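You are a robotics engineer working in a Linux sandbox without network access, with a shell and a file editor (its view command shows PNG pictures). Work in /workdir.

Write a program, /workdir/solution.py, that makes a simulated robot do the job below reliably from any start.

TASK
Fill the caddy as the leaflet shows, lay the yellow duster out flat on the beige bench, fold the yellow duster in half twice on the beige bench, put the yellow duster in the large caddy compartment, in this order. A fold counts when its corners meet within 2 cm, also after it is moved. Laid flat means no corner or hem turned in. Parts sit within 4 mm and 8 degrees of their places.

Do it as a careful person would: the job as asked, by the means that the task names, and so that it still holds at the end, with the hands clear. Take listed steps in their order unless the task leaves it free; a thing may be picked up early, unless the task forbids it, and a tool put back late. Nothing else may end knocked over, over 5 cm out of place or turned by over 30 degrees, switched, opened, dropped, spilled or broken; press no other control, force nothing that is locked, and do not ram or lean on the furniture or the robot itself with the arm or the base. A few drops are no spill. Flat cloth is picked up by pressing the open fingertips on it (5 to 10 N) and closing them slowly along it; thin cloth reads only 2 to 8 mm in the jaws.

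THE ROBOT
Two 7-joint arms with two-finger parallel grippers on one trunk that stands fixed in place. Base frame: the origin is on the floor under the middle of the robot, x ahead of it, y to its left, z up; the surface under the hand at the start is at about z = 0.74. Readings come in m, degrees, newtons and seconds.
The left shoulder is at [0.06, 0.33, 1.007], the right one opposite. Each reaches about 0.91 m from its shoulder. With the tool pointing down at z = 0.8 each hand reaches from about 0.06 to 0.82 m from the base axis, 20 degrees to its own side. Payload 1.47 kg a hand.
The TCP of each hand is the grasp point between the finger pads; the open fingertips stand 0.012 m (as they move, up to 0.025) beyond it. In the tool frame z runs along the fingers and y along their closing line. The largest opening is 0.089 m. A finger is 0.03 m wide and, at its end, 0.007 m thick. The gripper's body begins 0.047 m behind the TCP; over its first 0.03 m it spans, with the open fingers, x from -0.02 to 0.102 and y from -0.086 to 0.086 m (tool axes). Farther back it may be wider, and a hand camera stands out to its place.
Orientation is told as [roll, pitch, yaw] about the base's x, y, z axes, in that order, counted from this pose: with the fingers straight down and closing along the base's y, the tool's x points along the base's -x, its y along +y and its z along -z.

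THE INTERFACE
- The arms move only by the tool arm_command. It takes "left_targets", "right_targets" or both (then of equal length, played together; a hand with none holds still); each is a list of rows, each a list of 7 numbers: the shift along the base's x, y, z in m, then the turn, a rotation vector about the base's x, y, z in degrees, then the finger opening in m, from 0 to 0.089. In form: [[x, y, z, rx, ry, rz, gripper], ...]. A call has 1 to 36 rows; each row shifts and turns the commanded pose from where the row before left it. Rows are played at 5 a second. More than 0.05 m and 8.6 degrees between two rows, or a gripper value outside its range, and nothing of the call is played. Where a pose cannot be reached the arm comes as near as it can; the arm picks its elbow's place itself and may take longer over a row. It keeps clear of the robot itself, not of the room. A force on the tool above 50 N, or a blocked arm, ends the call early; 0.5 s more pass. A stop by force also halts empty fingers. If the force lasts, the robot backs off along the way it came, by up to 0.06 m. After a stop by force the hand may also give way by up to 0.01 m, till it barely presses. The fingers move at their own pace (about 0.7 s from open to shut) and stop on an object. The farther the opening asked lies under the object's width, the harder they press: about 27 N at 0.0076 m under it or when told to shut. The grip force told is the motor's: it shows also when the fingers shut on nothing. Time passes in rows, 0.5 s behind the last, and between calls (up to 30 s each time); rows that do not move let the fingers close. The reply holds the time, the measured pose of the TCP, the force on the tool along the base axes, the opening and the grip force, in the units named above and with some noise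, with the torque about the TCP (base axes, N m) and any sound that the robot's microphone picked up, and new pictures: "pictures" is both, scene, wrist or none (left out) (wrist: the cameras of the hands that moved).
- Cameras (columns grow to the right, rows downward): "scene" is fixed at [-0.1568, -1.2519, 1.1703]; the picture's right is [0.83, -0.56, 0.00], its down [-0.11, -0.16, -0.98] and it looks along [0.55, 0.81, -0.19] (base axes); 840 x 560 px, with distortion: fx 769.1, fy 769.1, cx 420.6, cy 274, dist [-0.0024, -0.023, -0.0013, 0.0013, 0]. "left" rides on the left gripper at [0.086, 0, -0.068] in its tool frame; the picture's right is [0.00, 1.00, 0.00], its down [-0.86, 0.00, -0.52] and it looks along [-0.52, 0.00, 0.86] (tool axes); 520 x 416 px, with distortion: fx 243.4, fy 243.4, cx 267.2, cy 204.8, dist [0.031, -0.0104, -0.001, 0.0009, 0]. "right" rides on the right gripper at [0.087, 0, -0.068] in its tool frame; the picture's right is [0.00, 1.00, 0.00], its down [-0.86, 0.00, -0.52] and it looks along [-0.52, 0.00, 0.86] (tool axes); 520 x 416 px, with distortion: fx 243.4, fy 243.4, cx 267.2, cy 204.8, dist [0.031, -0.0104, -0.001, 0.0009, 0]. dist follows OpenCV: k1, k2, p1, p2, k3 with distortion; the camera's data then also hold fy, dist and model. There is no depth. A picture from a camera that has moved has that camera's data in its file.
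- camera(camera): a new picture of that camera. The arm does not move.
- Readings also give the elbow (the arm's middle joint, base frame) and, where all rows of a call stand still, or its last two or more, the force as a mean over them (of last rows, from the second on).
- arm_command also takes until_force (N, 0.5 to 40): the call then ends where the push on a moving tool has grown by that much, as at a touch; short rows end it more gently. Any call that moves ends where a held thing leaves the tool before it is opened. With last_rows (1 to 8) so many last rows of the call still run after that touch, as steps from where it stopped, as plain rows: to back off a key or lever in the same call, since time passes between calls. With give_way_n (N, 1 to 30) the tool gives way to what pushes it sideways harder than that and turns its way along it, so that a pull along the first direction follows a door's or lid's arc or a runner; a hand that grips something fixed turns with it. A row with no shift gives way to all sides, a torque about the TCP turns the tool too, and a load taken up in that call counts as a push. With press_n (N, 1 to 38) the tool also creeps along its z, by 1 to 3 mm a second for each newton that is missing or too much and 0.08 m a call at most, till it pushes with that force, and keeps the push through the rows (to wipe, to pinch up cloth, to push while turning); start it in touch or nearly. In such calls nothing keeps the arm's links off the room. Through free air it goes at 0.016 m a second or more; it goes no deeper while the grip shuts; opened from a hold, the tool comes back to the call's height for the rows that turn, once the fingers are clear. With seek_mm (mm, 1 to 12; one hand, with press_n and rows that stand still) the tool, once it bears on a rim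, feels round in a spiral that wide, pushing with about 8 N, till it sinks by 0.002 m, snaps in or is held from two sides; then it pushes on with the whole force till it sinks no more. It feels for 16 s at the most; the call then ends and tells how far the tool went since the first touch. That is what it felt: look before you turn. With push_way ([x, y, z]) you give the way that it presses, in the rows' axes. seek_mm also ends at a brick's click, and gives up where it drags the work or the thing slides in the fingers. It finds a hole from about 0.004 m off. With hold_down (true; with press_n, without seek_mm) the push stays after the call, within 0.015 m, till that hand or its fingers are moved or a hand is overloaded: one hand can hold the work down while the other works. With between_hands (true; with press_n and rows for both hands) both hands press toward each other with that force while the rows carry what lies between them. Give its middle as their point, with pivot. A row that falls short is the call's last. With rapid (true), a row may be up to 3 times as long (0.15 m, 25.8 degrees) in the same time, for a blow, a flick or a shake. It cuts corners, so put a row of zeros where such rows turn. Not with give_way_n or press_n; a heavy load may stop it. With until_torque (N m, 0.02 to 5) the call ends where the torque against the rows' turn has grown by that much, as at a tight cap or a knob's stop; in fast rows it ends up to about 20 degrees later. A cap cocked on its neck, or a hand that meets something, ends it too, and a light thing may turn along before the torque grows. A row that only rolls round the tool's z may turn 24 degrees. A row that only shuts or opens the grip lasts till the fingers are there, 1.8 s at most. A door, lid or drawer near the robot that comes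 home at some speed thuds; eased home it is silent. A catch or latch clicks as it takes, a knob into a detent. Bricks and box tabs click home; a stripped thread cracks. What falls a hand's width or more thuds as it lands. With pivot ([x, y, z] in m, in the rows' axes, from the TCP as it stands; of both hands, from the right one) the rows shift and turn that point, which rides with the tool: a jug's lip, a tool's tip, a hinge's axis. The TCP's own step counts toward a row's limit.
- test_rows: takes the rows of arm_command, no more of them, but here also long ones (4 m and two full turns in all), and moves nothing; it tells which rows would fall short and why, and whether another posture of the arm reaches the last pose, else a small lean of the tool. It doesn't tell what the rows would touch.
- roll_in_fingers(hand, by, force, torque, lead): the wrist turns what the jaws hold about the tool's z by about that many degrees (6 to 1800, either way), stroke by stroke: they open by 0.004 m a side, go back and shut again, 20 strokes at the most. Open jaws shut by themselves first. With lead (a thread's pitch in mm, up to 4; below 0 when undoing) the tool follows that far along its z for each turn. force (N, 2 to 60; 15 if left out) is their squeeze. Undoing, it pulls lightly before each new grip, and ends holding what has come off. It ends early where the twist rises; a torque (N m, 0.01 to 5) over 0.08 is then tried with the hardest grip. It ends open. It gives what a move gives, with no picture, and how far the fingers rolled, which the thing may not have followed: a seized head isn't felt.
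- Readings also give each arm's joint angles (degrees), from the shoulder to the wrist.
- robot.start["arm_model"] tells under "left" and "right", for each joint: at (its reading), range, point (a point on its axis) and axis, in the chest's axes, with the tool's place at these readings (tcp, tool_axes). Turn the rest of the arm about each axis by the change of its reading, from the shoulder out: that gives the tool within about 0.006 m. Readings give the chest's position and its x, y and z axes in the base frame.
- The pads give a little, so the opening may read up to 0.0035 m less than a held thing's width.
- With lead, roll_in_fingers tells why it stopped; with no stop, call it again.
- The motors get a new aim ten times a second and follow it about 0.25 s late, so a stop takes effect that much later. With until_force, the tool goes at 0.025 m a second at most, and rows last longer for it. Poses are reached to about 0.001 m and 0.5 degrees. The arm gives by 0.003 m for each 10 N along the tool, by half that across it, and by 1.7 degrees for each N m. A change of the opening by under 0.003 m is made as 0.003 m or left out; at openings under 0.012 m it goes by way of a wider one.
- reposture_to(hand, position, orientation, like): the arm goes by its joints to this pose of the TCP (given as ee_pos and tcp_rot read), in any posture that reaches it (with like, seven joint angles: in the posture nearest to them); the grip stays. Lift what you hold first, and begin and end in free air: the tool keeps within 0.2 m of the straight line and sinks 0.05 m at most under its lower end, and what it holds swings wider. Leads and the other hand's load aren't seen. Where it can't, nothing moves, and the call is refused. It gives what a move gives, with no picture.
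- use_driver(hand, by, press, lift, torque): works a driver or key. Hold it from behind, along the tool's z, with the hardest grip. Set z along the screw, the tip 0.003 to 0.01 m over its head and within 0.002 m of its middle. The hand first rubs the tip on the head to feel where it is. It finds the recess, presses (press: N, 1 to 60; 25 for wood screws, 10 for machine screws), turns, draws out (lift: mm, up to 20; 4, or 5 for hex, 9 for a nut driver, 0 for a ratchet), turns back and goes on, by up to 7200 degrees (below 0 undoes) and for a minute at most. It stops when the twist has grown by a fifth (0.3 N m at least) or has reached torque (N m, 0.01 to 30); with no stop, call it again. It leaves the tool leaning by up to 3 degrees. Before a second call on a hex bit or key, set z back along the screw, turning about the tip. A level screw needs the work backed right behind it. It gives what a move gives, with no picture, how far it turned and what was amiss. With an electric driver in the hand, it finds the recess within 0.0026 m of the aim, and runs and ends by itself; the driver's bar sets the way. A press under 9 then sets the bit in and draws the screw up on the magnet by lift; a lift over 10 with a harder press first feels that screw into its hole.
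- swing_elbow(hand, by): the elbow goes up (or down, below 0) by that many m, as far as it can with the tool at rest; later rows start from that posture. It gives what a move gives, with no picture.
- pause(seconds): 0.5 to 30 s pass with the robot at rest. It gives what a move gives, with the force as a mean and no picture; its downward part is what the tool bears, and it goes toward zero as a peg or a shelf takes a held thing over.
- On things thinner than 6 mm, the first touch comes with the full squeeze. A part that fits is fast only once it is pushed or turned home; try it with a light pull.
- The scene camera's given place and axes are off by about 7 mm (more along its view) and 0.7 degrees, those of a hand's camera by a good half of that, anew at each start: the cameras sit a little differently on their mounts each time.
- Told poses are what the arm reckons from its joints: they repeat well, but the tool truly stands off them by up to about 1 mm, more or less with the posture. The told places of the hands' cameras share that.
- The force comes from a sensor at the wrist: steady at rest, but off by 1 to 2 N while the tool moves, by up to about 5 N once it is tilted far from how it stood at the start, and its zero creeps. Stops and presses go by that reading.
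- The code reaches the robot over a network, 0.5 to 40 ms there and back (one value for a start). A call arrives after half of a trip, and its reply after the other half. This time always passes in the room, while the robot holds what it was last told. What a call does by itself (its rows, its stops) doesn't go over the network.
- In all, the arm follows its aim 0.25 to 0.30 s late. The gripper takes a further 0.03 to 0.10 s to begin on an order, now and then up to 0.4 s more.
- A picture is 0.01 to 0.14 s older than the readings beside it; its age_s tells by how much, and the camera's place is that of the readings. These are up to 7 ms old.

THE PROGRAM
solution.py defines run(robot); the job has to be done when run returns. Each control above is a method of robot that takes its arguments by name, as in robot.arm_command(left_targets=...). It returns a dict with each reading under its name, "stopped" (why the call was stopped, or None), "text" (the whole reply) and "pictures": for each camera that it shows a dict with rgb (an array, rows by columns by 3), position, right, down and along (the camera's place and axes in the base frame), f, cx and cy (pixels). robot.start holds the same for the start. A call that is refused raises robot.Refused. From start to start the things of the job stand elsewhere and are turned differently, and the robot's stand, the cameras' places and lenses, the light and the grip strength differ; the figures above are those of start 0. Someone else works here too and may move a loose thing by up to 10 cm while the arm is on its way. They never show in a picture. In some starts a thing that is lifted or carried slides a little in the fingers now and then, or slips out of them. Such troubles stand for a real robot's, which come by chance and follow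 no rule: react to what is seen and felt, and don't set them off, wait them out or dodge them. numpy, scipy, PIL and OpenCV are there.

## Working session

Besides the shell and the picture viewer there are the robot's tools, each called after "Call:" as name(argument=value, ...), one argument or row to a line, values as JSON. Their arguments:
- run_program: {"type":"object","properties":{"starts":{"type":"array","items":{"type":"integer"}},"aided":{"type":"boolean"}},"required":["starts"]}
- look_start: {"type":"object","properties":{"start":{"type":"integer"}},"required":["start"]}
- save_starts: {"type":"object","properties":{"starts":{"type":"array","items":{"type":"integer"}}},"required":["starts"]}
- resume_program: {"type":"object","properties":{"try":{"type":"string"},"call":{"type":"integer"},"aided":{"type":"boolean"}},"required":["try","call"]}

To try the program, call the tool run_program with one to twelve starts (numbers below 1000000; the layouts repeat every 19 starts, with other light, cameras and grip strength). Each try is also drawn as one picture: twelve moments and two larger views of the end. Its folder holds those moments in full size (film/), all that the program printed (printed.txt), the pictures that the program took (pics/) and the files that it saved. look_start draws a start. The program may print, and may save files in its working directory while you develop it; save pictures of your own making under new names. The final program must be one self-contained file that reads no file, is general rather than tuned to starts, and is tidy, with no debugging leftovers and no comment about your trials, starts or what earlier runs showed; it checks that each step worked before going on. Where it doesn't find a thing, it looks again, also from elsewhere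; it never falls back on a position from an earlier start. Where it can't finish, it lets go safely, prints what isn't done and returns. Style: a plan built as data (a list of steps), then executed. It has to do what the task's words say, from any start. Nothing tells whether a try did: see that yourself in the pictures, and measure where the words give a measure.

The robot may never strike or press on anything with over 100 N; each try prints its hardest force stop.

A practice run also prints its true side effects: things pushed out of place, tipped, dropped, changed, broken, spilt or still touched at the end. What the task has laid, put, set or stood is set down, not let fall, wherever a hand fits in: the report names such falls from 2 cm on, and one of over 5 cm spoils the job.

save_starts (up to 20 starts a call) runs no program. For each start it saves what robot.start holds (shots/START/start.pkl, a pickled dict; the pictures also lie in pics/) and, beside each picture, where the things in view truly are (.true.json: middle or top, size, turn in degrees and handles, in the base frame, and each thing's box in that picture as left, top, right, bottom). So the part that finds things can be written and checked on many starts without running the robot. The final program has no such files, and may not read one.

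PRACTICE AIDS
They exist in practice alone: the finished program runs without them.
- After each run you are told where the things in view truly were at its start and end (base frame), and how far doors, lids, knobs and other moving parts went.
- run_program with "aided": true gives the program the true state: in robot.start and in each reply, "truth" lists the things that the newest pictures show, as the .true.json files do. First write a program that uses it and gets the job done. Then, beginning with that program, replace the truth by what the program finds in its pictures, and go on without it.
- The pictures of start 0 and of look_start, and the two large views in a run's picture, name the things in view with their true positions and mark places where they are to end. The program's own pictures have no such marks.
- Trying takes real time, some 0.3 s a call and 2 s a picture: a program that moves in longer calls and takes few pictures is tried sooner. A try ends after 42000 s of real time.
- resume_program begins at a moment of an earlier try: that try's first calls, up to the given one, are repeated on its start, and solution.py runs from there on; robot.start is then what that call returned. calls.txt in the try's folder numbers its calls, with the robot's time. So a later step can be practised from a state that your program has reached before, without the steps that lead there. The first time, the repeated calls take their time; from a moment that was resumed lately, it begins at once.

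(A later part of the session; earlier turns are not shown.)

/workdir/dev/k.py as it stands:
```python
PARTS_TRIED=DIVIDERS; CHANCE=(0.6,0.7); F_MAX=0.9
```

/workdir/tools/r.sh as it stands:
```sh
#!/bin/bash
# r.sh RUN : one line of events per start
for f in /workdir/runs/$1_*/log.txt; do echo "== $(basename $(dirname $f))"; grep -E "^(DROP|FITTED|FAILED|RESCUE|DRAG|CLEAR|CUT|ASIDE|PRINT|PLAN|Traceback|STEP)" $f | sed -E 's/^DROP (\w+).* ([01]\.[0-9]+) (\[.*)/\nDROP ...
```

Call:
run_program(
  starts=[153,155,156,157,158,159,160,161,162],
  aided=true,
)

```text
start 153: the program ran to its end; ended at 28 s after 24 calls; force stops 0; side effects: none; picture: runs/071_start153/film.png
truly, at the start (base frame, m): caddy middle [0.52, 0.41, 0.765], turned -90.0 degrees; long divider middle [0.344, 0.41, 0.765], turned -90.0 degrees; short divider middle [0.379, 0.476, 0.765], turned -90.0 degrees; short divider middle [0.379, 0.344, 0.765], turned -90.0 degrees; glass spray bottle middle [0.267, 0.348, 0.816], turned -33.0 degrees; cream cleaner bottle middle [0.356, 0.6, 0.811], turned -24.0 degrees; pink sponge middle [0.293, 0.475, 0.77], turned -78.0 degrees; yellow duster middle [0.482, -0.068, 0.754], its own corners [[0.515, 0.018, 0.741], [0.594, -0.031, 0.745], [0.425, -0.221, 0.741], [0.361, 0.003, 0.741]], 40% lying open; beige bench top [0.53, -0.28, 0.74], turned -90.0 degrees; large caddy compartment top [0.52, 0.464, 0.743], turned -90.0 degrees; leaflet middle [0.734, 0.41, 0.873], turned -90.0 degrees
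truly, at the end (base frame, m): caddy middle [0.52, 0.41, 0.765], turned -90.0 degrees; long divider middle [0.344, 0.41, 0.765], turned -90.0 degrees; short divider middle [0.379, 0.476, 0.765], turned -90.0 degrees; short divider middle [0.379, 0.344, 0.765], turned -90.0 degrees; glass spray bottle middle [0.267, 0.348, 0.816], turned -33.0 degrees; cream cleaner bottle middle [0.356, 0.6, 0.811], turned -24.0 degrees; pink sponge middle [0.293, 0.475, 0.77], turned -78.0 degrees; yellow duster middle [0.482, -0.068, 0.754], its own corners [[0.515, 0.018, 0.741], [0.594, -0.031, 0.745], [0.425, -0.221, 0.741], [0.361, 0.003, 0.741]], 40% lying open; beige bench top [0.53, -0.28, 0.74], turned -90.0 degrees; large caddy compartment top [0.52, 0.464, 0.743], turned -90.0 degrees
CRASH NameError("name 'PARTS_TRIED' is not defined")

start 155: the program ran to its end; ended at 30 s after 24 calls; force stops 0; side effects: none; picture: runs/071_start155/film.png
truly, at the start (base frame, m): caddy middle [0.561, 0.49, 0.765], turned -89.0 degrees; long divider middle [0.394, 0.46, 0.765], turned -90.0 degrees; short divider middle [0.429, 0.526, 0.765], turned -90.0 degrees; short divider middle [0.429, 0.394, 0.765], turned -90.0 degrees; glass spray bottle middle [0.333, 0.311, 0.816], turned -95.0 degrees; cream cleaner bottle middle [0.339, 0.668, 0.811], turned 144.0 degrees; pink sponge middle [0.331, 0.466, 0.77], turned -115.0 degrees; yellow duster middle [0.487, 0.067, 0.755], its own corners [[0.545, 0.135, 0.741], [0.602, 0.048, 0.741], [0.378, 0.067, 0.741], [0.434, 0.191, 0.741]], 37% lying open; beige bench top [0.58, -0.23, 0.74], turned -90.0 degrees; large caddy compartment top [0.56, 0.544, 0.743], turned -89.0 degrees
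truly, at the end (base frame, m): caddy middle [0.561, 0.49, 0.765], turned -89.0 degrees; long divider middle [0.394, 0.46, 0.765], turned -90.0 degrees; short divider middle [0.429, 0.526, 0.765], turned -90.0 degrees; short divider middle [0.429, 0.394, 0.765], turned -90.0 degrees; glass spray bottle middle [0.333, 0.311, 0.816], turned -95.0 degrees; cream cleaner bottle middle [0.339, 0.668, 0.811], turned 144.0 degrees; pink sponge middle [0.331, 0.466, 0.77], turned -115.0 degrees; yellow duster middle [0.487, 0.067, 0.755], its own corners [[0.545, 0.135, 0.741], [0.602, 0.048, 0.741], [0.378, 0.067, 0.741], [0.434, 0.191, 0.741]], 37% lying open; beige bench top [0.58, -0.23, 0.74], turned -90.0 degrees; large caddy compartment top [0.56, 0.544, 0.743], turned -89.0 degrees
CRASH NameError("name 'PARTS_TRIED' is not defined")

start 156: the program ran to its end; ended at 29 s after 24 calls; force stops 0; side effects: none; picture: runs/071_start156/film.png
truly, at the start (base frame, m): caddy middle [0.615, 0.353, 0.765], turned -89.0 degrees; long divider middle [0.444, 0.36, 0.765], turned -90.0 degrees; short divider middle [0.479, 0.426, 0.765], turned -90.0 degrees; short divider middle [0.479, 0.294, 0.765], turned -90.0 degrees; glass spray bottle middle [0.37, 0.515, 0.816], turned 87.0 degrees; cream cleaner bottle middle [0.391, 0.382, 0.811], turned -74.0 degrees; pink sponge middle [0.375, 0.137, 0.77], turned 70.0 degrees; yellow duster middle [0.549, -0.036, 0.756], its own corners [[0.595, 0.041, 0.746], [0.668, -0.039, 0.741], [0.437, -0.073, 0.742], [0.49, 0.057, 0.741]], 34% lying open; beige bench top [0.63, -0.33, 0.74], turned -90.0 degrees; large caddy compartment top [0.614, 0.407, 0.743], turned -89.0 degrees; leaflet middle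 [0.834, 0.36, 0.873], turned -90.0 degrees
truly, at the end (base frame, m): caddy middle [0.615, 0.353, 0.765], turned -89.0 degrees; long divider middle [0.444, 0.36, 0.765], turned -90.0 degrees; short divider middle [0.479, 0.426, 0.765], turned -90.0 degrees; short divider middle [0.479, 0.294, 0.765], turned -90.0 degrees; glass spray bottle middle [0.37, 0.515, 0.816], turned 87.0 degrees; cream cleaner bottle middle [0.391, 0.382, 0.811], turned -74.0 degrees; pink sponge middle [0.375, 0.137, 0.77], turned 70.0 degrees; yellow duster middle [0.549, -0.036, 0.756], its own corners [[0.595, 0.041, 0.746], [0.668, -0.039, 0.741], [0.437, -0.073, 0.742], [0.49, 0.057, 0.741]], 34% lying open; beige bench top [0.63, -0.33, 0.74], turned -90.0 degrees; large caddy compartment top [0.614, 0.407, 0.743], turned -89.0 degrees
CRASH NameError("name 'PARTS_TRIED' is not defined")

start 157: the program ran to its end; ended at 29 s after 22 calls; force stops 0; side effects: none; picture: runs/071_start157/film.png
truly, at the start (base frame, m): caddy middle [0.709, 0.44, 0.765], turned -89.0 degrees; long divider middle [0.544, 0.41, 0.765], turned -90.0 degrees; short divider middle [0.579, 0.476, 0.765], turned -90.0 degrees; short divider middle [0.579, 0.344, 0.765], turned -90.0 degrees; glass spray bottle middle [0.477, 0.217, 0.816], turned 55.0 degrees; cream cleaner bottle middle [0.463, 0.535, 0.811], turned -171.0 degrees; pink sponge middle [0.485, 0.324, 0.77], turned -73.0 degrees; yellow duster middle [0.657, -0.019, 0.756], its own corners [[0.739, 0.042, 0.741], [0.768, -0.059, 0.741], [0.52, -0.045, 0.741], [0.643, 0.101, 0.741]], 40% lying open; beige bench top [0.73, -0.28, 0.74], turned -90.0 degrees; large caddy compartment top [0.708, 0.494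, 0.743], turned -89.0 degrees
truly, at the end (base frame, m): caddy middle [0.709, 0.44, 0.765], turned -89.0 degrees; long divider middle [0.544, 0.41, 0.765], turned -90.0 degrees; short divider middle [0.579, 0.476, 0.765], turned -90.0 degrees; short divider middle [0.579, 0.344, 0.765], turned -90.0 degrees; glass spray bottle middle [0.477, 0.217, 0.816], turned 55.0 degrees; cream cleaner bottle middle [0.463, 0.535, 0.811], turned -171.0 degrees; pink sponge middle [0.485, 0.324, 0.77], turned -73.0 degrees; yellow duster middle [0.657, -0.019, 0.756], its own corners [[0.739, 0.042, 0.741], [0.768, -0.059, 0.741], [0.52, -0.045, 0.741], [0.643, 0.101, 0.741]], 40% lying open; beige bench top [0.73, -0.28, 0.74], turned -90.0 degrees; large caddy compartment top [0.708, 0.494, 0.743], turned -89.0 degrees
CRASH NameError("name 'PARTS_TRIED' is not defined")

start 158: the program ran to its end; ended at 28 s after 22 calls; force stops 0; side effects: none; picture: runs/071_start158/film.png
truly, at the start (base frame, m): caddy middle [0.516, 0.277, 0.765], turned -91.0 degrees; long divider middle [0.344, 0.31, 0.765], turned -90.0 degrees; short divider middle [0.379, 0.376, 0.765], turned -90.0 degrees; short divider middle [0.379, 0.244, 0.765], turned -90.0 degrees; glass spray bottle middle [0.266, 0.065, 0.816], turned 151.0 degrees; cream cleaner bottle middle [0.266, 0.286, 0.811], turned 172.0 degrees; pink sponge middle [0.302, 0.515, 0.77], turned 37.0 degrees; yellow duster middle [0.484, -0.109, 0.755], its own corners [[0.541, -0.049, 0.743], [0.599, -0.139, 0.741], [0.389, -0.112, 0.741], [0.429, 0.029, 0.741]], 41% lying open; beige bench top [0.53, -0.38, 0.74], turned -90.0 degrees; large caddy compartment top [0.516, 0.331, 0.743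], turned -91.0 degrees; leaflet middle [0.734, 0.31, 0.873], turned -90.0 degrees
truly, at the end (base frame, m): caddy middle [0.516, 0.277, 0.765], turned -91.0 degrees; long divider middle [0.344, 0.31, 0.765], turned -90.0 degrees; short divider middle [0.379, 0.376, 0.765], turned -90.0 degrees; short divider middle [0.379, 0.244, 0.765], turned -90.0 degrees; glass spray bottle middle [0.266, 0.065, 0.816], turned 151.0 degrees; cream cleaner bottle middle [0.266, 0.286, 0.811], turned 172.0 degrees; pink sponge middle [0.302, 0.515, 0.77], turned 37.0 degrees; yellow duster middle [0.484, -0.109, 0.755], its own corners [[0.541, -0.049, 0.743], [0.599, -0.139, 0.741], [0.389, -0.112, 0.741], [0.429, 0.029, 0.741]], 41% lying open; beige bench top [0.53, -0.38, 0.74], turned -90.0 degrees; large caddy compartment top [0.516, 0.331, 0.743], turned -91.0 degrees
CRASH NameError("name 'PARTS_TRIED' is not defined")

start 159: the program ran to its end; ended at 27 s after 22 calls; force stops 0; side effects: none; picture: runs/071_start159/film.png
truly, at the start (base frame, m): caddy middle [0.65, 0.412, 0.765], turned -89.0 degrees; long divider middle [0.494, 0.36, 0.765], turned -90.0 degrees; short divider middle [0.529, 0.426, 0.765], turned -90.0 degrees; short divider middle [0.529, 0.294, 0.765], turned -90.0 degrees; glass spray bottle middle [0.388, 0.131, 0.816], turned 117.0 degrees; cream cleaner bottle middle [0.429, 0.312, 0.811], turned -50.0 degrees; pink sponge middle [0.425, 0.469, 0.77], turned -73.0 degrees; yellow duster middle [0.572, -0.124, 0.754], its own corners [[0.629, -0.033, 0.742], [0.684, -0.114, 0.741], [0.456, -0.186, 0.741], [0.489, -0.023, 0.741]], 42% lying open; beige bench top [0.68, -0.33, 0.74], turned -90.0 degrees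; large caddy compartment top [0.649, 0.466, 0.743], turned -89.0 degrees
truly, at the end (base frame, m): caddy middle [0.65, 0.412, 0.765], turned -89.0 degrees; long divider middle [0.494, 0.36, 0.765], turned -90.0 degrees; short divider middle [0.529, 0.426, 0.765], turned -90.0 degrees; short divider middle [0.529, 0.294, 0.765], turned -90.0 degrees; glass spray bottle middle [0.388, 0.131, 0.816], turned 117.0 degrees; cream cleaner bottle middle [0.429, 0.312, 0.811], turned -50.0 degrees; pink sponge middle [0.425, 0.469, 0.77], turned -73.0 degrees; yellow duster middle [0.572, -0.124, 0.754], its own corners [[0.629, -0.033, 0.742], [0.684, -0.114, 0.741], [0.456, -0.186, 0.741], [0.489, -0.023, 0.741]], 42% lying open; beige bench top [0.68, -0.33, 0.74], turned -90.0 degrees; large caddy compartment top [0.649, 0.466, 0.743], turned -89.0 degrees
CRASH NameError("name 'PARTS_TRIED' is not defined")

start 160: the program ran to its end; ended at 27 s after 22 calls; force stops 0; side effects: none; picture: runs/071_start160/film.png
truly, at the start (base frame, m): caddy middle [0.72, 0.41, 0.765], turned -90.0 degrees; long divider middle [0.544, 0.41, 0.765], turned -90.0 degrees; short divider middle [0.579, 0.476, 0.765], turned -90.0 degrees; short divider middle [0.579, 0.344, 0.765], turned -90.0 degrees; glass spray bottle middle [0.494, 0.251, 0.816], turned 73.0 degrees; cream cleaner bottle middle [0.464, 0.323, 0.811], turned 174.0 degrees; pink sponge middle [0.468, 0.408, 0.77], turned -100.0 degrees; yellow duster middle [0.698, 0.001, 0.756], its own corners [[0.752, 0.066, 0.741], [0.795, -0.027, 0.741], [0.556, -0.037, 0.741], [0.717, 0.089, 0.741]], 32% lying open; beige bench top [0.73, -0.28, 0.74], turned -90.0 degrees; large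 caddy compartment top [0.72, 0.464, 0.743], turned -90.0 degrees
truly, at the end (base frame, m): caddy middle [0.72, 0.41, 0.765], turned -90.0 degrees; long divider middle [0.544, 0.41, 0.765], turned -90.0 degrees; short divider middle [0.579, 0.476, 0.765], turned -90.0 degrees; short divider middle [0.579, 0.344, 0.765], turned -90.0 degrees; glass spray bottle middle [0.494, 0.251, 0.816], turned 73.0 degrees; cream cleaner bottle middle [0.464, 0.323, 0.811], turned 174.0 degrees; pink sponge middle [0.468, 0.408, 0.77], turned -100.0 degrees; yellow duster middle [0.698, 0.001, 0.756], its own corners [[0.752, 0.066, 0.741], [0.795, -0.027, 0.741], [0.556, -0.037, 0.741], [0.717, 0.089, 0.741]], 32% lying open; beige bench top [0.73, -0.28, 0.74], turned -90.0 degrees; large caddy compartment top [0.72, 0.464, 0.743], turned -90.0 degrees
CRASH NameError("name 'PARTS_TRIED' is not defined")

start 161: the program ran to its end; ended at 27 s after 22 calls; force stops 0; side effects: none; picture: runs/071_start161/film.png
truly, at the start (base frame, m): caddy middle [0.562, 0.346, 0.765], turned -89.0 degrees; long divider middle [0.394, 0.36, 0.765], turned -90.0 degrees; short divider middle [0.429, 0.426, 0.765], turned -90.0 degrees; short divider middle [0.429, 0.294, 0.765], turned -90.0 degrees; glass spray bottle middle [0.318, 0.144, 0.816], turned 154.0 degrees; cream cleaner bottle middle [0.401, 0.561, 0.811], turned 145.0 degrees; pink sponge middle [0.344, 0.295, 0.77], turned -81.0 degrees; yellow duster middle [0.504, -0.068, 0.756], its own corners [[0.578, -0.021, 0.741], [0.619, -0.115, 0.741], [0.399, -0.081, 0.741], [0.487, 0.032, 0.741]], 36% lying open; beige bench top [0.58, -0.33, 0.74], turned -90.0 degrees; large caddy compartment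 top [0.561, 0.4, 0.743], turned -89.0 degrees; leaflet middle [0.784, 0.344, 0.873], turned -91.0 degrees
truly, at the end (base frame, m): caddy middle [0.562, 0.346, 0.765], turned -89.0 degrees; long divider middle [0.394, 0.36, 0.765], turned -90.0 degrees; short divider middle [0.429, 0.426, 0.765], turned -90.0 degrees; short divider middle [0.429, 0.294, 0.765], turned -90.0 degrees; glass spray bottle middle [0.318, 0.144, 0.816], turned 154.0 degrees; cream cleaner bottle middle [0.401, 0.561, 0.811], turned 145.0 degrees; pink sponge middle [0.344, 0.295, 0.77], turned -81.0 degrees; yellow duster middle [0.504, -0.068, 0.756], its own corners [[0.578, -0.021, 0.741], [0.619, -0.115, 0.741], [0.399, -0.081, 0.741], [0.487, 0.032, 0.741]], 36% lying open; beige bench top [0.58, -0.33, 0.74], turned -90.0 degrees; large caddy compartment top [0.561, 0.4, 0.743], turned -89.0 degrees
CRASH NameError("name 'PARTS_TRIED' is not defined")

start 162: the program ran to its end; ended at 30 s after 24 calls; force stops 0; side effects: none; picture: runs/071_start162/film.png
truly, at the start (base frame, m): caddy middle [0.712, 0.426, 0.765], turned -92.0 degrees; long divider middle [0.544, 0.41, 0.765], turned -90.0 degrees; short divider middle [0.579, 0.476, 0.765], turned -90.0 degrees; short divider middle [0.579, 0.344, 0.765], turned -90.0 degrees; glass spray bottle middle [0.473, 0.32, 0.816], turned 35.0 degrees; cream cleaner bottle middle [0.521, 0.608, 0.811], turned 111.0 degrees; pink sponge middle [0.475, 0.416, 0.77], turned -88.0 degrees; yellow duster middle [0.682, -0.029, 0.755], its own corners [[0.761, 0.038, 0.741], [0.803, -0.065, 0.741], [0.58, -0.041, 0.741], [0.642, 0.094, 0.741]], 40% lying open; beige bench top [0.73, -0.28, 0.74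], turned -90.0 degrees; large caddy compartment top [0.714, 0.48, 0.743], turned -92.0 degrees
truly, at the end (base frame, m): caddy middle [0.712, 0.426, 0.765], turned -92.0 degrees; long divider middle [0.544, 0.41, 0.765], turned -90.0 degrees; short divider middle [0.579, 0.476, 0.765], turned -90.0 degrees; short divider middle [0.579, 0.344, 0.765], turned -90.0 degrees; glass spray bottle middle [0.473, 0.32, 0.816], turned 35.0 degrees; cream cleaner bottle middle [0.521, 0.608, 0.811], turned 111.0 degrees; pink sponge middle [0.475, 0.416, 0.77], turned -88.0 degrees; yellow duster middle [0.682, -0.029, 0.755], its own corners [[0.761, 0.038, 0.741], [0.803, -0.065, 0.741], [0.58, -0.041, 0.741], [0.642, 0.094, 0.741]], 40% lying open; beige bench top [0.73, -0.28, 0.74], turned -90.0 degrees; large caddy compartment top [0.714, 0.48, 0.743], turned -92.0 degrees
CRASH NameError("name 'PARTS_TRIED' is not defined")
```

```bash
cd /workdir && tools/r.sh 071
```

```text
== 071_start153
Traceback (most recent call last): PRINT CRASH NameError("name 'PARTS_TRIED' is not defined") 

== 071_start155
Traceback (most recent call last): PRINT CRASH NameError("name 'PARTS_TRIED' is not defined") 

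== 071_start156
Traceback (most recent call last): PRINT CRASH NameError("name 'PARTS_TRIED' is not defined") 

== 071_start157
Traceback (most recent call last): PRINT CRASH NameError("name 'PARTS_TRIED' is not defined") 

== 071_start158
Traceback (most recent call last): PRINT CRASH NameError("name 'PARTS_TRIED' is not defined") 

== 071_start159
Traceback (most recent call last): PRINT CRASH NameError("name 'PARTS_TRIED' is not defined") 

== 071_start160
Traceback (most recent call last): PRINT CRASH NameError("name 'PARTS_TRIED' is not defined") 

== 071_start161
Traceback (most recent call last): PRINT CRASH NameError("name 'PARTS_TRIED' is not defined") 

== 071_start162
Traceback (most recent call last): PRINT CRASH NameError("name 'PARTS_TRIED' is not defined") 
```

```bash
cd /workdir && cat tools/b.sh; cat dev/d.py | head -3 | cut -c1-100; cat dev/k.py | cut -c1-100; tools/b.sh "dev/d.py dev/k.py" && grep -c "^PARTS_TRIED" solution.py; grep -n "^def run\|^PARTS_TRIED" solution.py | cut -c1-100
```

```text
#!/bin/bash
# b.sh [experiment file] : development build
cd /workdir; cat src/*.py $1 dev/arm.py dev/wrap.py > solution.py; python -m py_compile solution.py && rm -rf __pycache__
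def drop(H,S,P,part,f):
    views=S.read_label(part) if part.shape.round else []
    ch=P.choose(part)
PARTS_TRIED=DIVIDERS; CHANCE=(0.6,0.7); F_MAX=0.9
1
2404:def run(robot):
2429:def run(robot):
2442:PARTS_TRIED=DIVIDERS; CHANCE=(0.6,0.7); F_MAX=0.9
2495:def run(robot):
```

```bash
cd /workdir && sed -i 's/cat src\/\*.py \$1 /cat src\/*.py $@ /' tools/b.sh && rm -rf runs/071_*/pics runs/071_*/v_*; df -h /workdir | tail -1
```

```text
/dev/vda        252G  9.2G   72G  12% /
```

Call:
run_program(
  starts=[153,155,156,157,158,159,160,161],
  aided=true,
)

```text
start 153: the program ran to its end; ended at 960 s after 631 calls; force stops 0; side effects: none; picture: runs/072_start153/film.png
truly, at the start (base frame, m): caddy middle [0.52, 0.41, 0.765], turned -90.0 degrees; long divider middle [0.344, 0.41, 0.765], turned -90.0 degrees; short divider middle [0.379, 0.476, 0.765], turned -90.0 degrees; short divider middle [0.379, 0.344, 0.765], turned -90.0 degrees; glass spray bottle middle [0.267, 0.348, 0.816], turned -33.0 degrees; cream cleaner bottle middle [0.356, 0.6, 0.811], turned -24.0 degrees; pink sponge middle [0.293, 0.475, 0.77], turned -78.0 degrees; yellow duster middle [0.482, -0.068, 0.754], its own corners [[0.515, 0.018, 0.741], [0.594, -0.031, 0.745], [0.425, -0.221, 0.741], [0.361, 0.003, 0.741]], 40% lying open; beige bench top [0.53, -0.28, 0.74], turned -90.0 degrees; large caddy compartment top [0.52, 0.464, 0.743], turned -90.0 degrees; leaflet middle [0.734, 0.41, 0.873], turned -90.0 degrees
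truly, at the end (base frame, m): caddy middle [0.535, 0.413, 0.765], turned -87.0 degrees; long divider middle [0.538, 0.367, 0.766], turned 3.0 degrees; short divider middle [0.507, 0.31, 0.766], turned -87.0 degrees; short divider middle [0.574, 0.314, 0.766], turned 93.0 degrees; glass spray bottle middle [0.267, 0.348, 0.816], turned -33.0 degrees; cream cleaner bottle middle [0.356, 0.6, 0.811], turned -24.0 degrees; pink sponge middle [0.293, 0.475, 0.77], turned -78.0 degrees; yellow duster middle [0.482, -0.068, 0.754], its own corners [[0.515, 0.018, 0.741], [0.594, -0.031, 0.745], [0.425, -0.221, 0.741], [0.361, 0.003, 0.741]], 40% lying open; beige bench top [0.53, -0.28, 0.74], turned -90.0 degrees; large caddy compartment top [0.532, 0.467, 0.743], turned -87.0 degrees; leaflet middle [0.74, 0.412, 0.873], turned -89.0 degrees
Looking again: the long divider is not in the hand.
Looking again: the near short divider is not where it was.

start 155: the program ran to its end; ended at 660 s after 449 calls; force stops 0; side effects: none; picture: runs/072_start155/film.png
truly, at the start (base frame, m): caddy middle [0.561, 0.49, 0.765], turned -89.0 degrees; long divider middle [0.394, 0.46, 0.765], turned -90.0 degrees; short divider middle [0.429, 0.526, 0.765], turned -90.0 degrees; short divider middle [0.429, 0.394, 0.765], turned -90.0 degrees; glass spray bottle middle [0.333, 0.311, 0.816], turned -95.0 degrees; cream cleaner bottle middle [0.339, 0.668, 0.811], turned 144.0 degrees; pink sponge middle [0.331, 0.466, 0.77], turned -115.0 degrees; yellow duster middle [0.487, 0.067, 0.755], its own corners [[0.545, 0.135, 0.741], [0.602, 0.048, 0.741], [0.378, 0.067, 0.741], [0.434, 0.191, 0.741]], 37% lying open; beige bench top [0.58, -0.23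, 0.74], turned -90.0 degrees; large caddy compartment top [0.56, 0.544, 0.743], turned -89.0 degrees
truly, at the end (base frame, m): caddy middle [0.563, 0.491, 0.765], turned -88.0 degrees; long divider middle [0.564, 0.446, 0.766], turned -178.0 degrees; short divider middle [0.533, 0.39, 0.766], turned 92.0 degrees; short divider middle [0.601, 0.392, 0.766], turned -88.0 degrees; glass spray bottle middle [0.333, 0.311, 0.816], turned -95.0 degrees; cream cleaner bottle middle [0.339, 0.668, 0.811], turned 144.0 degrees; pink sponge middle [0.331, 0.466, 0.77], turned -115.0 degrees; yellow duster middle [0.487, 0.067, 0.755], its own corners [[0.545, 0.135, 0.741], [0.602, 0.048, 0.741], [0.378, 0.067, 0.741], [0.434, 0.191, 0.741]], 37% lying open; beige bench top [0.58, -0.23, 0.74], turned -90.0 degrees; large caddy compartment top [0.561, 0.545, 0.743], turned -88.0 degrees

start 156: the program ran to its end; ended at 904 s after 629 calls; force stops 0; side effects: none; picture: runs/072_start156/film.png
truly, at the start (base frame, m): caddy middle [0.615, 0.353, 0.765], turned -89.0 degrees; long divider middle [0.444, 0.36, 0.765], turned -90.0 degrees; short divider middle [0.479, 0.426, 0.765], turned -90.0 degrees; short divider middle [0.479, 0.294, 0.765], turned -90.0 degrees; glass spray bottle middle [0.37, 0.515, 0.816], turned 87.0 degrees; cream cleaner bottle middle [0.391, 0.382, 0.811], turned -74.0 degrees; pink sponge middle [0.375, 0.137, 0.77], turned 70.0 degrees; yellow duster middle [0.549, -0.036, 0.756], its own corners [[0.595, 0.041, 0.746], [0.668, -0.039, 0.741], [0.437, -0.073, 0.742], [0.49, 0.057, 0.741]], 34% lying open; beige bench top [0.63, -0.33, 0.74], turned -90.0 degrees; large caddy compartment top [0.614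, 0.407, 0.743], turned -89.0 degrees; leaflet middle [0.834, 0.36, 0.873], turned -90.0 degrees
truly, at the end (base frame, m): caddy middle [0.615, 0.353, 0.765], turned -89.0 degrees; long divider middle [0.615, 0.307, 0.766], turned 1.0 degrees; short divider middle [0.507, 0.38, 0.762], turned -89.0 degrees; short divider middle [0.651, 0.252, 0.766], turned -89.0 degrees; glass spray bottle middle [0.37, 0.515, 0.816], turned 87.0 degrees; cream cleaner bottle middle [0.391, 0.382, 0.811], turned -74.0 degrees; pink sponge middle [0.375, 0.137, 0.77], turned 70.0 degrees; yellow duster middle [0.549, -0.036, 0.756], its own corners [[0.595, 0.041, 0.746], [0.668, -0.039, 0.741], [0.437, -0.073, 0.742], [0.49, 0.057, 0.741]], 34% lying open; beige bench top [0.63, -0.33, 0.74], turned -90.0 degrees; large caddy compartment top [0.614, 0.407, 0.743], turned -89.0 degrees
Looking again: the near short divider is not where it was.
Looking again: the near short divider is not where it was.
Looking again: the near short divider is not where it was.
Looking again: the near short divider is not where it was.
Looking again: the near short divider is not where it was.
Looking again: the near short divider is not where it was.
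Looking again: the near short divider is not where it was.
Looking again: the near short divider is not where it was.
Looking again: the near short divider is not where it was.
Looking again: the near short divider is not where it was.
Looking again: the near short divider is not where it was.
Looking again: the near short divider is not where it was.

start 157: the program ran to its end; ended at 881 s after 555 calls; force stops 0; side effects: none; picture: runs/072_start157/film.png
truly, at the start (base frame, m): caddy middle [0.709, 0.44, 0.765], turned -89.0 degrees; long divider middle [0.544, 0.41, 0.765], turned -90.0 degrees; short divider middle [0.579, 0.476, 0.765], turned -90.0 degrees; short divider middle [0.579, 0.344, 0.765], turned -90.0 degrees; glass spray bottle middle [0.477, 0.217, 0.816], turned 55.0 degrees; cream cleaner bottle middle [0.463, 0.535, 0.811], turned -171.0 degrees; pink sponge middle [0.485, 0.324, 0.77], turned -73.0 degrees; yellow duster middle [0.657, -0.019, 0.756], its own corners [[0.739, 0.042, 0.741], [0.768, -0.059, 0.741], [0.52, -0.045, 0.741], [0.643, 0.101, 0.741]], 40% lying open; beige bench top [0.73, -0.28, 0.74], turned -90.0 degrees; large caddy compartment top [0.708, 0.494, 0.743], turned -89.0 degrees
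truly, at the end (base frame, m): caddy middle [0.709, 0.44, 0.765], turned -90.0 degrees; long divider middle [0.709, 0.394, 0.766], turned -180.0 degrees; short divider middle [0.675, 0.339, 0.766], turned 90.0 degrees; short divider middle [0.744, 0.339, 0.766], turned -90.0 degrees; glass spray bottle middle [0.477, 0.217, 0.816], turned 55.0 degrees; cream cleaner bottle middle [0.463, 0.535, 0.811], turned -171.0 degrees; pink sponge middle [0.485, 0.324, 0.77], turned -73.0 degrees; yellow duster middle [0.657, -0.019, 0.756], its own corners [[0.739, 0.042, 0.741], [0.768, -0.059, 0.741], [0.52, -0.045, 0.741], [0.643, 0.101, 0.741]], 40% lying open; beige bench top [0.73, -0.28, 0.74], turned -90.0 degrees; large caddy compartment top [0.709, 0.494, 0.743], turned -90.0 degrees
Looking again: the near short divider is not in the hand.

start 158: the program ran to its end; ended at 523 s after 355 calls; force stops 0; side effects: none; picture: runs/072_start158/film.png
truly, at the start (base frame, m): caddy middle [0.516, 0.277, 0.765], turned -91.0 degrees; long divider middle [0.344, 0.31, 0.765], turned -90.0 degrees; short divider middle [0.379, 0.376, 0.765], turned -90.0 degrees; short divider middle [0.379, 0.244, 0.765], turned -90.0 degrees; glass spray bottle middle [0.266, 0.065, 0.816], turned 151.0 degrees; cream cleaner bottle middle [0.266, 0.286, 0.811], turned 172.0 degrees; pink sponge middle [0.302, 0.515, 0.77], turned 37.0 degrees; yellow duster middle [0.484, -0.109, 0.755], its own corners [[0.541, -0.049, 0.743], [0.599, -0.139, 0.741], [0.389, -0.112, 0.741], [0.429, 0.029, 0.741]], 41% lying open; beige bench top [0.53, -0.38, 0.74], turned -90.0 degrees; large caddy compartment top [0.516, 0.331, 0.743], turned -91.0 degrees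; leaflet middle [0.734, 0.31, 0.873], turned -90.0 degrees
truly, at the end (base frame, m): caddy middle [0.516, 0.275, 0.765], turned -90.0 degrees; long divider middle [0.516, 0.229, 0.766], turned 180.0 degrees; short divider middle [0.482, 0.174, 0.766], turned 90.0 degrees; short divider middle [0.55, 0.174, 0.766], turned 90.0 degrees; glass spray bottle middle [0.266, 0.065, 0.816], turned 151.0 degrees; cream cleaner bottle middle [0.266, 0.286, 0.811], turned 172.0 degrees; pink sponge middle [0.302, 0.515, 0.77], turned 37.0 degrees; yellow duster middle [0.484, -0.109, 0.755], its own corners [[0.541, -0.049, 0.743], [0.599, -0.139, 0.741], [0.389, -0.112, 0.741], [0.429, 0.029, 0.741]], 41% lying open; beige bench top [0.53, -0.38, 0.74], turned -90.0 degrees; large caddy compartment top [0.517, 0.329, 0.743], turned -90.0 degrees; leaflet middle [0.734, 0.31, 0.873], turned -90.0 degrees

start 159: the program ran to its end; ended at 3539 s after 2323 calls; force stops 0; side effects: none; picture: runs/072_start159/film.png
truly, at the start (base frame, m): caddy middle [0.65, 0.412, 0.765], turned -89.0 degrees; long divider middle [0.494, 0.36, 0.765], turned -90.0 degrees; short divider middle [0.529, 0.426, 0.765], turned -90.0 degrees; short divider middle [0.529, 0.294, 0.765], turned -90.0 degrees; glass spray bottle middle [0.388, 0.131, 0.816], turned 117.0 degrees; cream cleaner bottle middle [0.429, 0.312, 0.811], turned -50.0 degrees; pink sponge middle [0.425, 0.469, 0.77], turned -73.0 degrees; yellow duster middle [0.572, -0.124, 0.754], its own corners [[0.629, -0.033, 0.742], [0.684, -0.114, 0.741], [0.456, -0.186, 0.741], [0.489, -0.023, 0.741]], 42% lying open; beige bench top [0.68, -0.33, 0.74], turned -90.0 degrees; large caddy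 compartment top [0.649, 0.466, 0.743], turned -89.0 degrees
truly, at the end (base frame, m): caddy middle [0.656, 0.413, 0.765], turned -88.0 degrees; long divider middle [0.658, 0.366, 0.766], turned -178.0 degrees; short divider middle [0.6, 0.149, 0.741], turned 70.0 degrees; short divider middle [0.694, 0.313, 0.766], turned -88.0 degrees; glass spray bottle middle [0.388, 0.131, 0.816], turned 117.0 degrees; cream cleaner bottle middle [0.429, 0.312, 0.811], turned -50.0 degrees; pink sponge middle [0.425, 0.469, 0.77], turned -73.0 degrees; yellow duster middle [0.572, -0.124, 0.754], its own corners [[0.629, -0.033, 0.742], [0.684, -0.114, 0.741], [0.456, -0.186, 0.741], [0.489, -0.023, 0.741]], 42% lying open; beige bench top [0.68, -0.33, 0.74], turned -90.0 degrees
Looking again: the long divider is not in the hand.
Looking again: the long divider is not in the hand.
Looking again: the long divider is not in the hand.
Looking again: the long divider is not in the hand.
Looking again: the far short divider is not in the hand.
Looking again: the near short divider is not in the hand.
Looking again: the near short divider is not in the hand.
Looking again: the near short divider is not in the hand.

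start 160: the program ran to its end; ended at 554 s after 300 calls; force stops 0; side effects: none; picture: runs/072_start160/film.png
truly, at the start (base frame, m): caddy middle [0.72, 0.41, 0.765], turned -90.0 degrees; long divider middle [0.544, 0.41, 0.765], turned -90.0 degrees; short divider middle [0.579, 0.476, 0.765], turned -90.0 degrees; short divider middle [0.579, 0.344, 0.765], turned -90.0 degrees; glass spray bottle middle [0.494, 0.251, 0.816], turned 73.0 degrees; cream cleaner bottle middle [0.464, 0.323, 0.811], turned 174.0 degrees; pink sponge middle [0.468, 0.408, 0.77], turned -100.0 degrees; yellow duster middle [0.698, 0.001, 0.756], its own corners [[0.752, 0.066, 0.741], [0.795, -0.027, 0.741], [0.556, -0.037, 0.741], [0.717, 0.089, 0.741]], 32% lying open; beige bench top [0.73, -0.28, 0.74], turned -90.0 degrees; large caddy compartment top [0.72, 0.464, 0.743], turned -90.0 degrees
truly, at the end (base frame, m): caddy middle [0.721, 0.41, 0.765], turned -90.0 degrees; long divider middle [0.721, 0.364, 0.766], turned -180.0 degrees; short divider middle [0.722, 0.305, 0.769], turned 102.0 degrees; short divider middle [0.755, 0.31, 0.766], turned 90.0 degrees; glass spray bottle middle [0.494, 0.251, 0.816], turned 73.0 degrees; cream cleaner bottle middle [0.464, 0.323, 0.811], turned 174.0 degrees; pink sponge middle [0.468, 0.408, 0.77], turned -100.0 degrees; yellow duster middle [0.698, 0.001, 0.756], its own corners [[0.752, 0.066, 0.741], [0.795, -0.027, 0.741], [0.556, -0.037, 0.741], [0.717, 0.089, 0.741]], 32% lying open; beige bench top [0.73, -0.28, 0.74], turned -90.0 degrees; large caddy compartment top [0.72, 0.464, 0.743], turned -90.0 degrees

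start 161: the program ran to its end; ended at 1594 s after 1044 calls; force stops 0; side effects: none; picture: runs/072_start161/film.png
truly, at the start (base frame, m): caddy middle [0.562, 0.346, 0.765], turned -89.0 degrees; long divider middle [0.394, 0.36, 0.765], turned -90.0 degrees; short divider middle [0.429, 0.426, 0.765], turned -90.0 degrees; short divider middle [0.429, 0.294, 0.765], turned -90.0 degrees; glass spray bottle middle [0.318, 0.144, 0.816], turned 154.0 degrees; cream cleaner bottle middle [0.401, 0.561, 0.811], turned 145.0 degrees; pink sponge middle [0.344, 0.295, 0.77], turned -81.0 degrees; yellow duster middle [0.504, -0.068, 0.756], its own corners [[0.578, -0.021, 0.741], [0.619, -0.115, 0.741], [0.399, -0.081, 0.741], [0.487, 0.032, 0.741]], 36% lying open; beige bench top [0.58, -0.33, 0.74], turned -90.0 degrees; large caddy compartment top [0.561, 0.4, 0.743], turned -89.0 degrees; leaflet middle [0.784, 0.344, 0.873], turned -91.0 degrees
truly, at the end (base frame, m): caddy middle [0.563, 0.35, 0.765], turned -89.0 degrees; long divider middle [0.564, 0.304, 0.766], turned -179.0 degrees; short divider middle [0.531, 0.248, 0.766], turned 91.0 degrees; short divider middle [0.599, 0.25, 0.766], turned -89.0 degrees; glass spray bottle middle [0.318, 0.144, 0.816], turned 154.0 degrees; cream cleaner bottle middle [0.401, 0.561, 0.811], turned 145.0 degrees; pink sponge middle [0.344, 0.295, 0.77], turned -81.0 degrees; yellow duster middle [0.504, -0.068, 0.756], its own corners [[0.578, -0.021, 0.741], [0.619, -0.115, 0.741], [0.399, -0.081, 0.741], [0.487, 0.032, 0.741]], 36% lying open; beige bench top [0.58, -0.33, 0.74], turned -90.0 degrees; large caddy compartment top [0.562, 0.404, 0.743], turned -89.0 degrees
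```

```bash
cd /workdir && tools/r.sh 072
```

```text
== 072_start153

 DROP long 0.36 [([-122,-13,13],-90.0,56)] DRAG DRAG DRAG R0.044 {is not in the hand} DRAG R0.044 CUT -3.5 A R0.044 CUT -4.2 A P long@608 P far@712 P {is not where} P P A P near@957 

== 072_start155

 DROP long 0.67 [([0,-46,55],-179.0,5)] R0.003 P long@220 
 DROP far 0.54 [([-131,38,25],-90.0,1),([5,-98,5],-89.0,90)] R0.044 CUT -2.9 A P far@437 
 DROP near 0.38 [([-50,56,5],72.0,90),([35,-101,26],-88.0,0)] R0.044 CUT 0.4 A P near@657 

== 072_start156

 DROP long 0.87 [([-1,-45,26],1.0,0)] long@125 P far@173 
 DROP near 0.32 [([-108,29,22],-89.0,7),([35,-100,26],-89.0,0)] P {is not where} P {is not where} P {is not where} P {is not where} P {is not where} P {is not where} P {is not where} P {is not where} P {is not where} P {is not where} P {is not where} P {is not

== 072_start157

 DROP long 0.47 [([-18,-51,36],-174.0,91)] R0.044 CUT -2.7 A P long@254 P far@302 
 DROP near 0.4 [([-33,0,5],4.0,90),([35,-100,26],-90.0,0)] DRAG R0.044 CUT 2.1 A R0.044 {is not in the hand} DRAG R0.044 CUT -3.0 A R0.044 CUT -0.9 A P near@878 

== 072_start158
P long@74 
 DROP far 0.35 [([-137,98,25],-90.0,1),([1,-98,5],172.0,90)] CLEAR long divider A DRAG R0.044 CUT -1.3 A P P far@472 P near@519 

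== 072_start159
P A R0.044 CUT 1.3 A R0.044 CUT 1.9 A P long@368 
 DROP far 0.49 [([-120,16,25],-90.0,1),([44,-85,5],14.0,90)] CLEAR long divider A DRAG DRAG R0.044 CUT -2.4 A R0.044 CUT 0.9 {is not in the hand} R0.044 CUT -3.3 A R0.044 {is not in the hand} DRAG R0.044 CUT 1.3 {is not in the hand} R0.044 CUT 2.4 A R0.044 CUT
 DROP near 0.22 [([-124,10,15],-88.0,90),([37,-103,26],-88.0,0)] DRAG DRAG R0.044 CUT 3.3 A P {is not in the hand} R0.044 CUT -1.4 A P A P A P A P A P A P A P A {is not in the hand} R0.044 CUT 1.1 A P A P A P A P P A P A P {is not in the hand} FAILED near shor

== 072_start160
P long@75 P far@123 
 DROP near 0.63 [([0,-105,29],102.0,90),([34,-100,26],90.0,3)] DRAG DRAG DRAG DRAG DRAG DRAG DRAG DRAG FAILED near short divider Trouble('the near short divider lies where it cannot be taken')  

== 072_start161

 DROP long 0.56 [([-6,-54,34],-178.0,90)] R0.044 CUT -0.9 A R0.044 CUT -4.3 A R0.044 CUT 0.8 A R0.044 CUT -4.9 A P long@556 
 DROP far 0.19 [([-130,82,25],-90.0,1),([-130,-50,25],-90.0,10)] P far@679 
 DROP near 0.48 [([-17,-13,5],-179.0,90),([35,-102,26],-89.0,0)] DRAG R0.044 CUT 4.1 A R0.044 CUT -0.9 A P A P A P A P A P A P near@1591 
```

```bash
cd /workdir && for s in 161 157 153; do echo == $s; grep -E "^(INHAND.*(handed|down|blocked)|STUDY|CUT|ASIDE|LOST)" runs/072_start$s/log.txt | sed -E 's/ (short )?divider//; s/INHAND //; s/ +/ /g; s/w 0.00.*//' | cut -c1-130 | head -$([ $s = 161 ] && echo 44 || echo 22); done
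```

```text
== 161
STUDY long at [0.556 0.294 0.772] err [-0.9 0.9 -1.8] tilt 88/90
CUT -0.9
long handed [ 0.2 -0.2 -0.8] yaw -180 tilt 44 
ASIDE long [0.5458 0.0959 0.762 ] (154.2763787401151, array([ 0., -0., 0.]))
long down [ 1.2 0.7 -1.4] yaw -180 tilt 0 
STUDY long at [0.538 0.076 0.742] err [0.6 0.9 0.6] tilt 92/90
CUT -4.3
long handed [ 0.1 -0.4 -1.2] yaw 180 tilt 45 
ASIDE long [0.5458 0.0959 0.762 ] (154.2763787401151, array([ 0., -0., 0.]))
long down [-0.5 0.8 -0.9] yaw 180 tilt 0 
STUDY long at [0.556 0.118 0.742] err [-0.5 1.8 0.9] tilt 93/90
CUT 0.8
long handed [1.4 0.1 0. ] yaw -180 tilt 45 
ASIDE long [0.5458 0.0959 0.762 ] (154.2763787401151, array([ 0., -0., 0.]))
long down [1.3 0.3 0. ] yaw 180 tilt 0 
STUDY long at [0.537 0.076 0.742] err [-0.6 1.7 1.3] tilt 92/90
CUT -4.9
long handed [-0.2 -0.6 0.1] yaw -180 tilt 45 
ASIDE long [0.5458 0.0959 0.762 ] (154.2763787401151, array([ 0., -0., 0.]))
long down [ 0.2 0.7 -0.9] yaw 180 tilt 0 
STUDY long at [0.545 0.095 0.764] err [-1.2 0.2 2.4] tilt 5/0
long down [-0.7 0.8 0.2] yaw 180 tilt 0 
STUDY far at [0.439 0.297 0.798] err [ 7.1 3.1 33.2] tilt 10/10
far down [ 0.5 -0.3 -1.7] yaw 0 tilt 0 
STUDY near at [0.543 0.338 0.747] err [-1.1 3. 2.4] tilt 84/90
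STUDY near at [0.561 0.368 0.746] err [-0.6 1.4 0.9] tilt 90/90
CUT 4.1
near handed [-0.8 -0. -0.9] yaw -180 tilt 45 
ASIDE near [0.5458 0.0959 0.762 ] (154.2763787401151, array([ 0., -0., 0.]))
near down [ 0.2 0.4 -0.6] yaw 180 tilt 0 
STUDY near at [0.555 0.117 0.742] err [0.5 2. 1.1] tilt 88/90
CUT -0.9
near handed [ 1.1 -0.3 -0. ] yaw 180 tilt 135 
ASIDE near [0.4258 0.1159 0.762 ] (149.66628550324714, array([ 0., -0., 0.]))
near down [ 1.8 0.8 -0.3] yaw -180 tilt 180 
STUDY near at [0.426 0.115 0.762] err [-0.9 0.9 0.3] tilt 177/180
near blocked [-0.5 -0.2 -0.1] yaw 0 tilt 180 
ASIDE near [0.4258 0.1159 0.762 ] (149.66628550324714, array([ 0., -0., 0.]))
near down [-1.1 0.4 -0.1] yaw 0 tilt 180 
STUDY near at [0.423 0.117 0.762] err [-1.5 0.7 0.5] tilt 3/180
near blocked [-0.5 0.5 0.9] yaw 0 tilt 180 
ASIDE near [0.4258 0.1159 0.762 ] (149.66628550324714, array([ 0., -0., 0.]))
near down [-1.1 0.5 0.6] yaw 0 tilt 180 
STUDY near at [0.424 0.116 0.763] err [-1.1 0.4 0.5] tilt 177/180
== 157
STUDY long at [0.693 0.386 0.775] err [ 1.5 -1.9 -1.4] tilt 87/91
CUT -2.7
long handed [-1.7 0.3 1.7] yaw -180 tilt 45 
ASIDE long [0.5854 0.1837 0.762 ] (134.44334550944143, array([ 0., -0., 0.]))
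long down [-2.6 -0.5 1.8] yaw 180 tilt 0 
STUDY long at [0.58 0.187 0.765] err [-4.3 0.6 2.8] tilt 4/0
long down [-0.3 -0.4 0.3] yaw 0 tilt 0 
far down [0.7 0.3 0.6] yaw 0 tilt 0 
STUDY near at [0.675 0.438 0.747] err [-0.1 -0.4 1.7] tilt 87/90
STUDY near at [0.69 0.455 0.746] err [-1. -1.4 0.7] tilt 90/90
CUT 2.1
near handed [-0.1 -0.1 1.3] yaw 0 tilt 46 
ASIDE near [0.5854 0.1837 0.762 ] (164.44334550944143, array([ 0., -0., 0.]))
near down [-1. -0.8 2.3] yaw 0 tilt 1 
STUDY near at [0.579 0.162 0.743] err [-0.2 -1. 1.6] tilt 92/90
LOST near [0.6093 0.1528 0.8572] 0.0 14.5
STUDY near at [0.655 0.2 0.743] err [-0.6 -0.6 1.9] tilt 84/90
STUDY near at [0.655 0.169 0.742] err [ 0.2 -1.8 0.9] tilt 91/90
CUT -3.0
near handed [-0.6 -0.2 -0.3] yaw 0 tilt 45 
ASIDE near [0.5854 0.1837 0.762 ] (164.44334550944143, array([ 0., -0., 0.]))
near down [-1.5 -0.6 -0.5] yaw 0 tilt 0 
== 153
STUDY long at [0.397 0.394 0.752] err [-1.3 -2.5 -1.4] tilt 85/56
STUDY long at [0.403 0.287 0.746] err [ 0.9 -2.8 -4.2] tilt 105/65
STUDY long at [0.401 0.287 0.749] err [-0.7 -1.7 -1.2] tilt 106/65
STUDY long at [0.405 0.234 0.748] err [-0.6 -2.2 -1.5] tilt 79/69
LOST long [0.4108 0.2153 0.863 ] 0.0 19.9
STUDY long at [0.42 0.235 0.744] err [-0.5 -1.4 3.2] tilt 88/90
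STUDY long at [0.423 0.211 0.743] err [-0.4 -2.6 2. ] tilt 89/90
CUT -3.5
long handed [-3.7 -0.1 0.4] yaw 0 tilt 44 
ASIDE long [0.3366 0.1154 0.762 ] (142.1880049100129, array([ 0., -0., 0.]))
long down [-4. 0.2 0.5] yaw 0 tilt 0 
STUDY long at [0.32 0.099 0.742] err [ 0.3 -0.8 0.7] tilt 88/90
CUT -4.2
long handed [-1.4 -0.5 -1.2] yaw 0 tilt 45 
ASIDE long [0.3366 0.1154 0.762 ] (142.1880049100129, array([ 0., -0., 0.]))
long down [-1.6 0.3 -1.5] yaw 0 tilt 0 
STUDY long at [0.336 0.115 0.764] err [ 0.6 -1.2 2.4] tilt 4/0
long down [-0.4 0. -0.5] yaw 0 tilt 0 
STUDY far at [0.374 0.343 0.767] err [-4. -0.5 1.9] tilt 1/10
far down [ 0.1 0. -0.7] yaw 180 tilt 1 
STUDY near at [0.374 0.476 0.767] err [-3.7 -0.4 1.7] tilt 1/10
near down [ 0.2 0.4 -1.1] yaw 180 tilt 1 
```

```bash
cd /workdir && echo 156; grep -E "^(STUDY|follow near|PLAN near|PRINT)" runs/072_start156/log.txt | sed -n 1,14p | cut -c1-150; echo 160; grep -E "^(STUDY|DRAG|REACH)" runs/072_start160/log.txt | head -9 | cut -c1-150; echo 159; grep -E "^(DOWN|INHAND|follow long|caddy|LOAD)" runs/072_start159/log.txt | head -20 | cut -c1-110; for s in 155 157 158 159 161; do grep -B1 "^CUT" runs/072_start$s/log.txt | tr '\n' ' ' | sed -E "s/ *#([0-9]+) camera left [a-z_<]* CUT ([-0-9.]+) (--)?/ \1:\2/g"; echo " <$s"; done
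```

```text
156
STUDY long divider at [0.606 0.306 0.768] err [-9.1 -1.2  2.3] tilt 180/0
follow near short divider 1 1.0 (479.8,425.9,-0.19) (-0.8,0.1,0.19)
follow near short divider 1 1.0 (479.9,425.4,-0.18) (-0.9,0.6,0.18)
STUDY near short divider at [0.508 0.376 0.766] err [ 0.8 -4.   3.6] tilt 7/7
follow near short divider 11 0.91 (510.3,379.2,0.46,z-3) (-3.3,0.9,0.54)
PLAN near short divider (510.3,379.2,0.46,z-3) (582.6,250.3,-179.44) 0.09 [0.     0.     0.7855] (-90.00000000000001, array([ 0., -0.,  0.]))
follow near short divider 1 0.68 (509.3,379.4,3.13,z-3) (-2.2,0.7,-2.13)
follow near short divider 1 0.38 (508.6,379.3,3.14,z-3) (-1.5,0.7,-2.14)
PRINT Looking again: the near short divider is not where it was.
STUDY near short divider at [0.508 0.376 0.765] err [ 1.  -4.1  2.9] tilt 173/7
follow near short divider 11 0.9 (510.3,379.2,-179.50,z-3) (3.3,-0.8,-179.50)
PLAN near short divider (510.3,379.2,-179.50,z-3) (582.6,250.4,0.55) 0.09 [0.     0.     0.7855] (89.99999999999999, array([ 0., -0.,  0.]))
follow near short divider 1 0.65 (509.1,379.2,-176.86,z-3) (2.0,-0.9,177.86)
follow near short divider 1 0.42 (508.2,379.0,-176.92,z-3) (1.1,-1.0,177.92)
160
STUDY near short divider at [0.72  0.303 0.769] err [-1.5 -2.  -0.3] tilt 88/90
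DRAG near short divider [-0.0107  0.0119  0.    ] (29.999999999999993, array([ 0., -0.,  0.]))
REACH -0.0136 stopped in row 27 (left hand): the force on the tool changed by as much as was asked; the commanded pose now lies on the row's line, as 
STUDY near short divider at [0.72  0.304 0.769] err [-1.3 -1.  -0.2] tilt 94/90
DRAG near short divider [-0.0134  0.0088  0.    ] (29.99999999999998, array([0., 0., 0.]))
REACH -0.015 stopped in row 27 (left hand): the force on the tool changed by as much as was asked; the commanded pose now lies on the row's line, as f
STUDY near short divider at [0.72  0.304 0.769] err [-1.2 -0.9  0. ] tilt 86/90
DRAG near short divider [-0.0132  0.009   0.    ] (29.999999999999986, array([-0., -0.,  0.]))
REACH -0.0154 stopped in row 27 (left hand): the force on the tool changed by as much as was asked; the commanded pose now lies on the row's line, as 
159
caddy 1 1.0
caddy 3 0.35
caddy 7 0.86
follow long divider 1 1.0 (492.9,359.6,0.17) (1.1,0.4,-0.17)
follow long divider 1 1.0 (493.2,359.2,0.19) (0.8,0.8,-0.19)
INHAND long divider gripped [0.5 0.5 0.5] yaw 0 tilt 0 w 0.0029 23.9 
LOAD long divider 0.4 -0.7
INHAND long divider lifted [0.2 0.3 0.4] yaw 0 tilt 0 w 0.0029 24.1 
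caddy 1 0.84
DOWN long divider 0 0 0 0.0476 [0.04, 0.09, -0.01]
DOWN long divider 0.8 0 0 0.0481 [0.0, 0.15, -0.02]
DOWN long divider -0.8 0 0 0.0481 [0.0, 0.08, 0.01]
DOWN long divider 0 0.7 0 0.0477 [-0.1, 0.06, -0.01]
DOWN long divider 0 -0.7 0 0.0473 [0.01, 0.09, 0.01]
DOWN long divider 1.6 0 0 0.0474 [0.01, 0.13, -0.03]
DOWN long divider -1.6 0 0 0.0473 [-0.05, 0.08, 0.0]
INHAND long divider blocked [ 0.2 -0.6  0.3] yaw 0 tilt 0 w 0.0029 24.3 
LOAD long divider -0.3 -0.7
INHAND long divider down [-0.1 -0.6  3. ] yaw 0 tilt 2 w 0.0029 24.6 
caddy 5 0.68
 213:-2.9 362:0.4 <155
 85:-2.7 284:2.1 410:-3.0 469:-0.9 <157
 195:-1.3 <158
 104:1.3 163:1.9 402:-2.4 461:0.9 509:-3.3 635:1.3 683:2.4 742:-2.3 938:-0.2 1135:3.3 1243:-1.4 1814:1.1 <159
 85:-0.9 144:-4.3 203:0.8 262:-4.9 527:4.1 586:-0.9 <161
```

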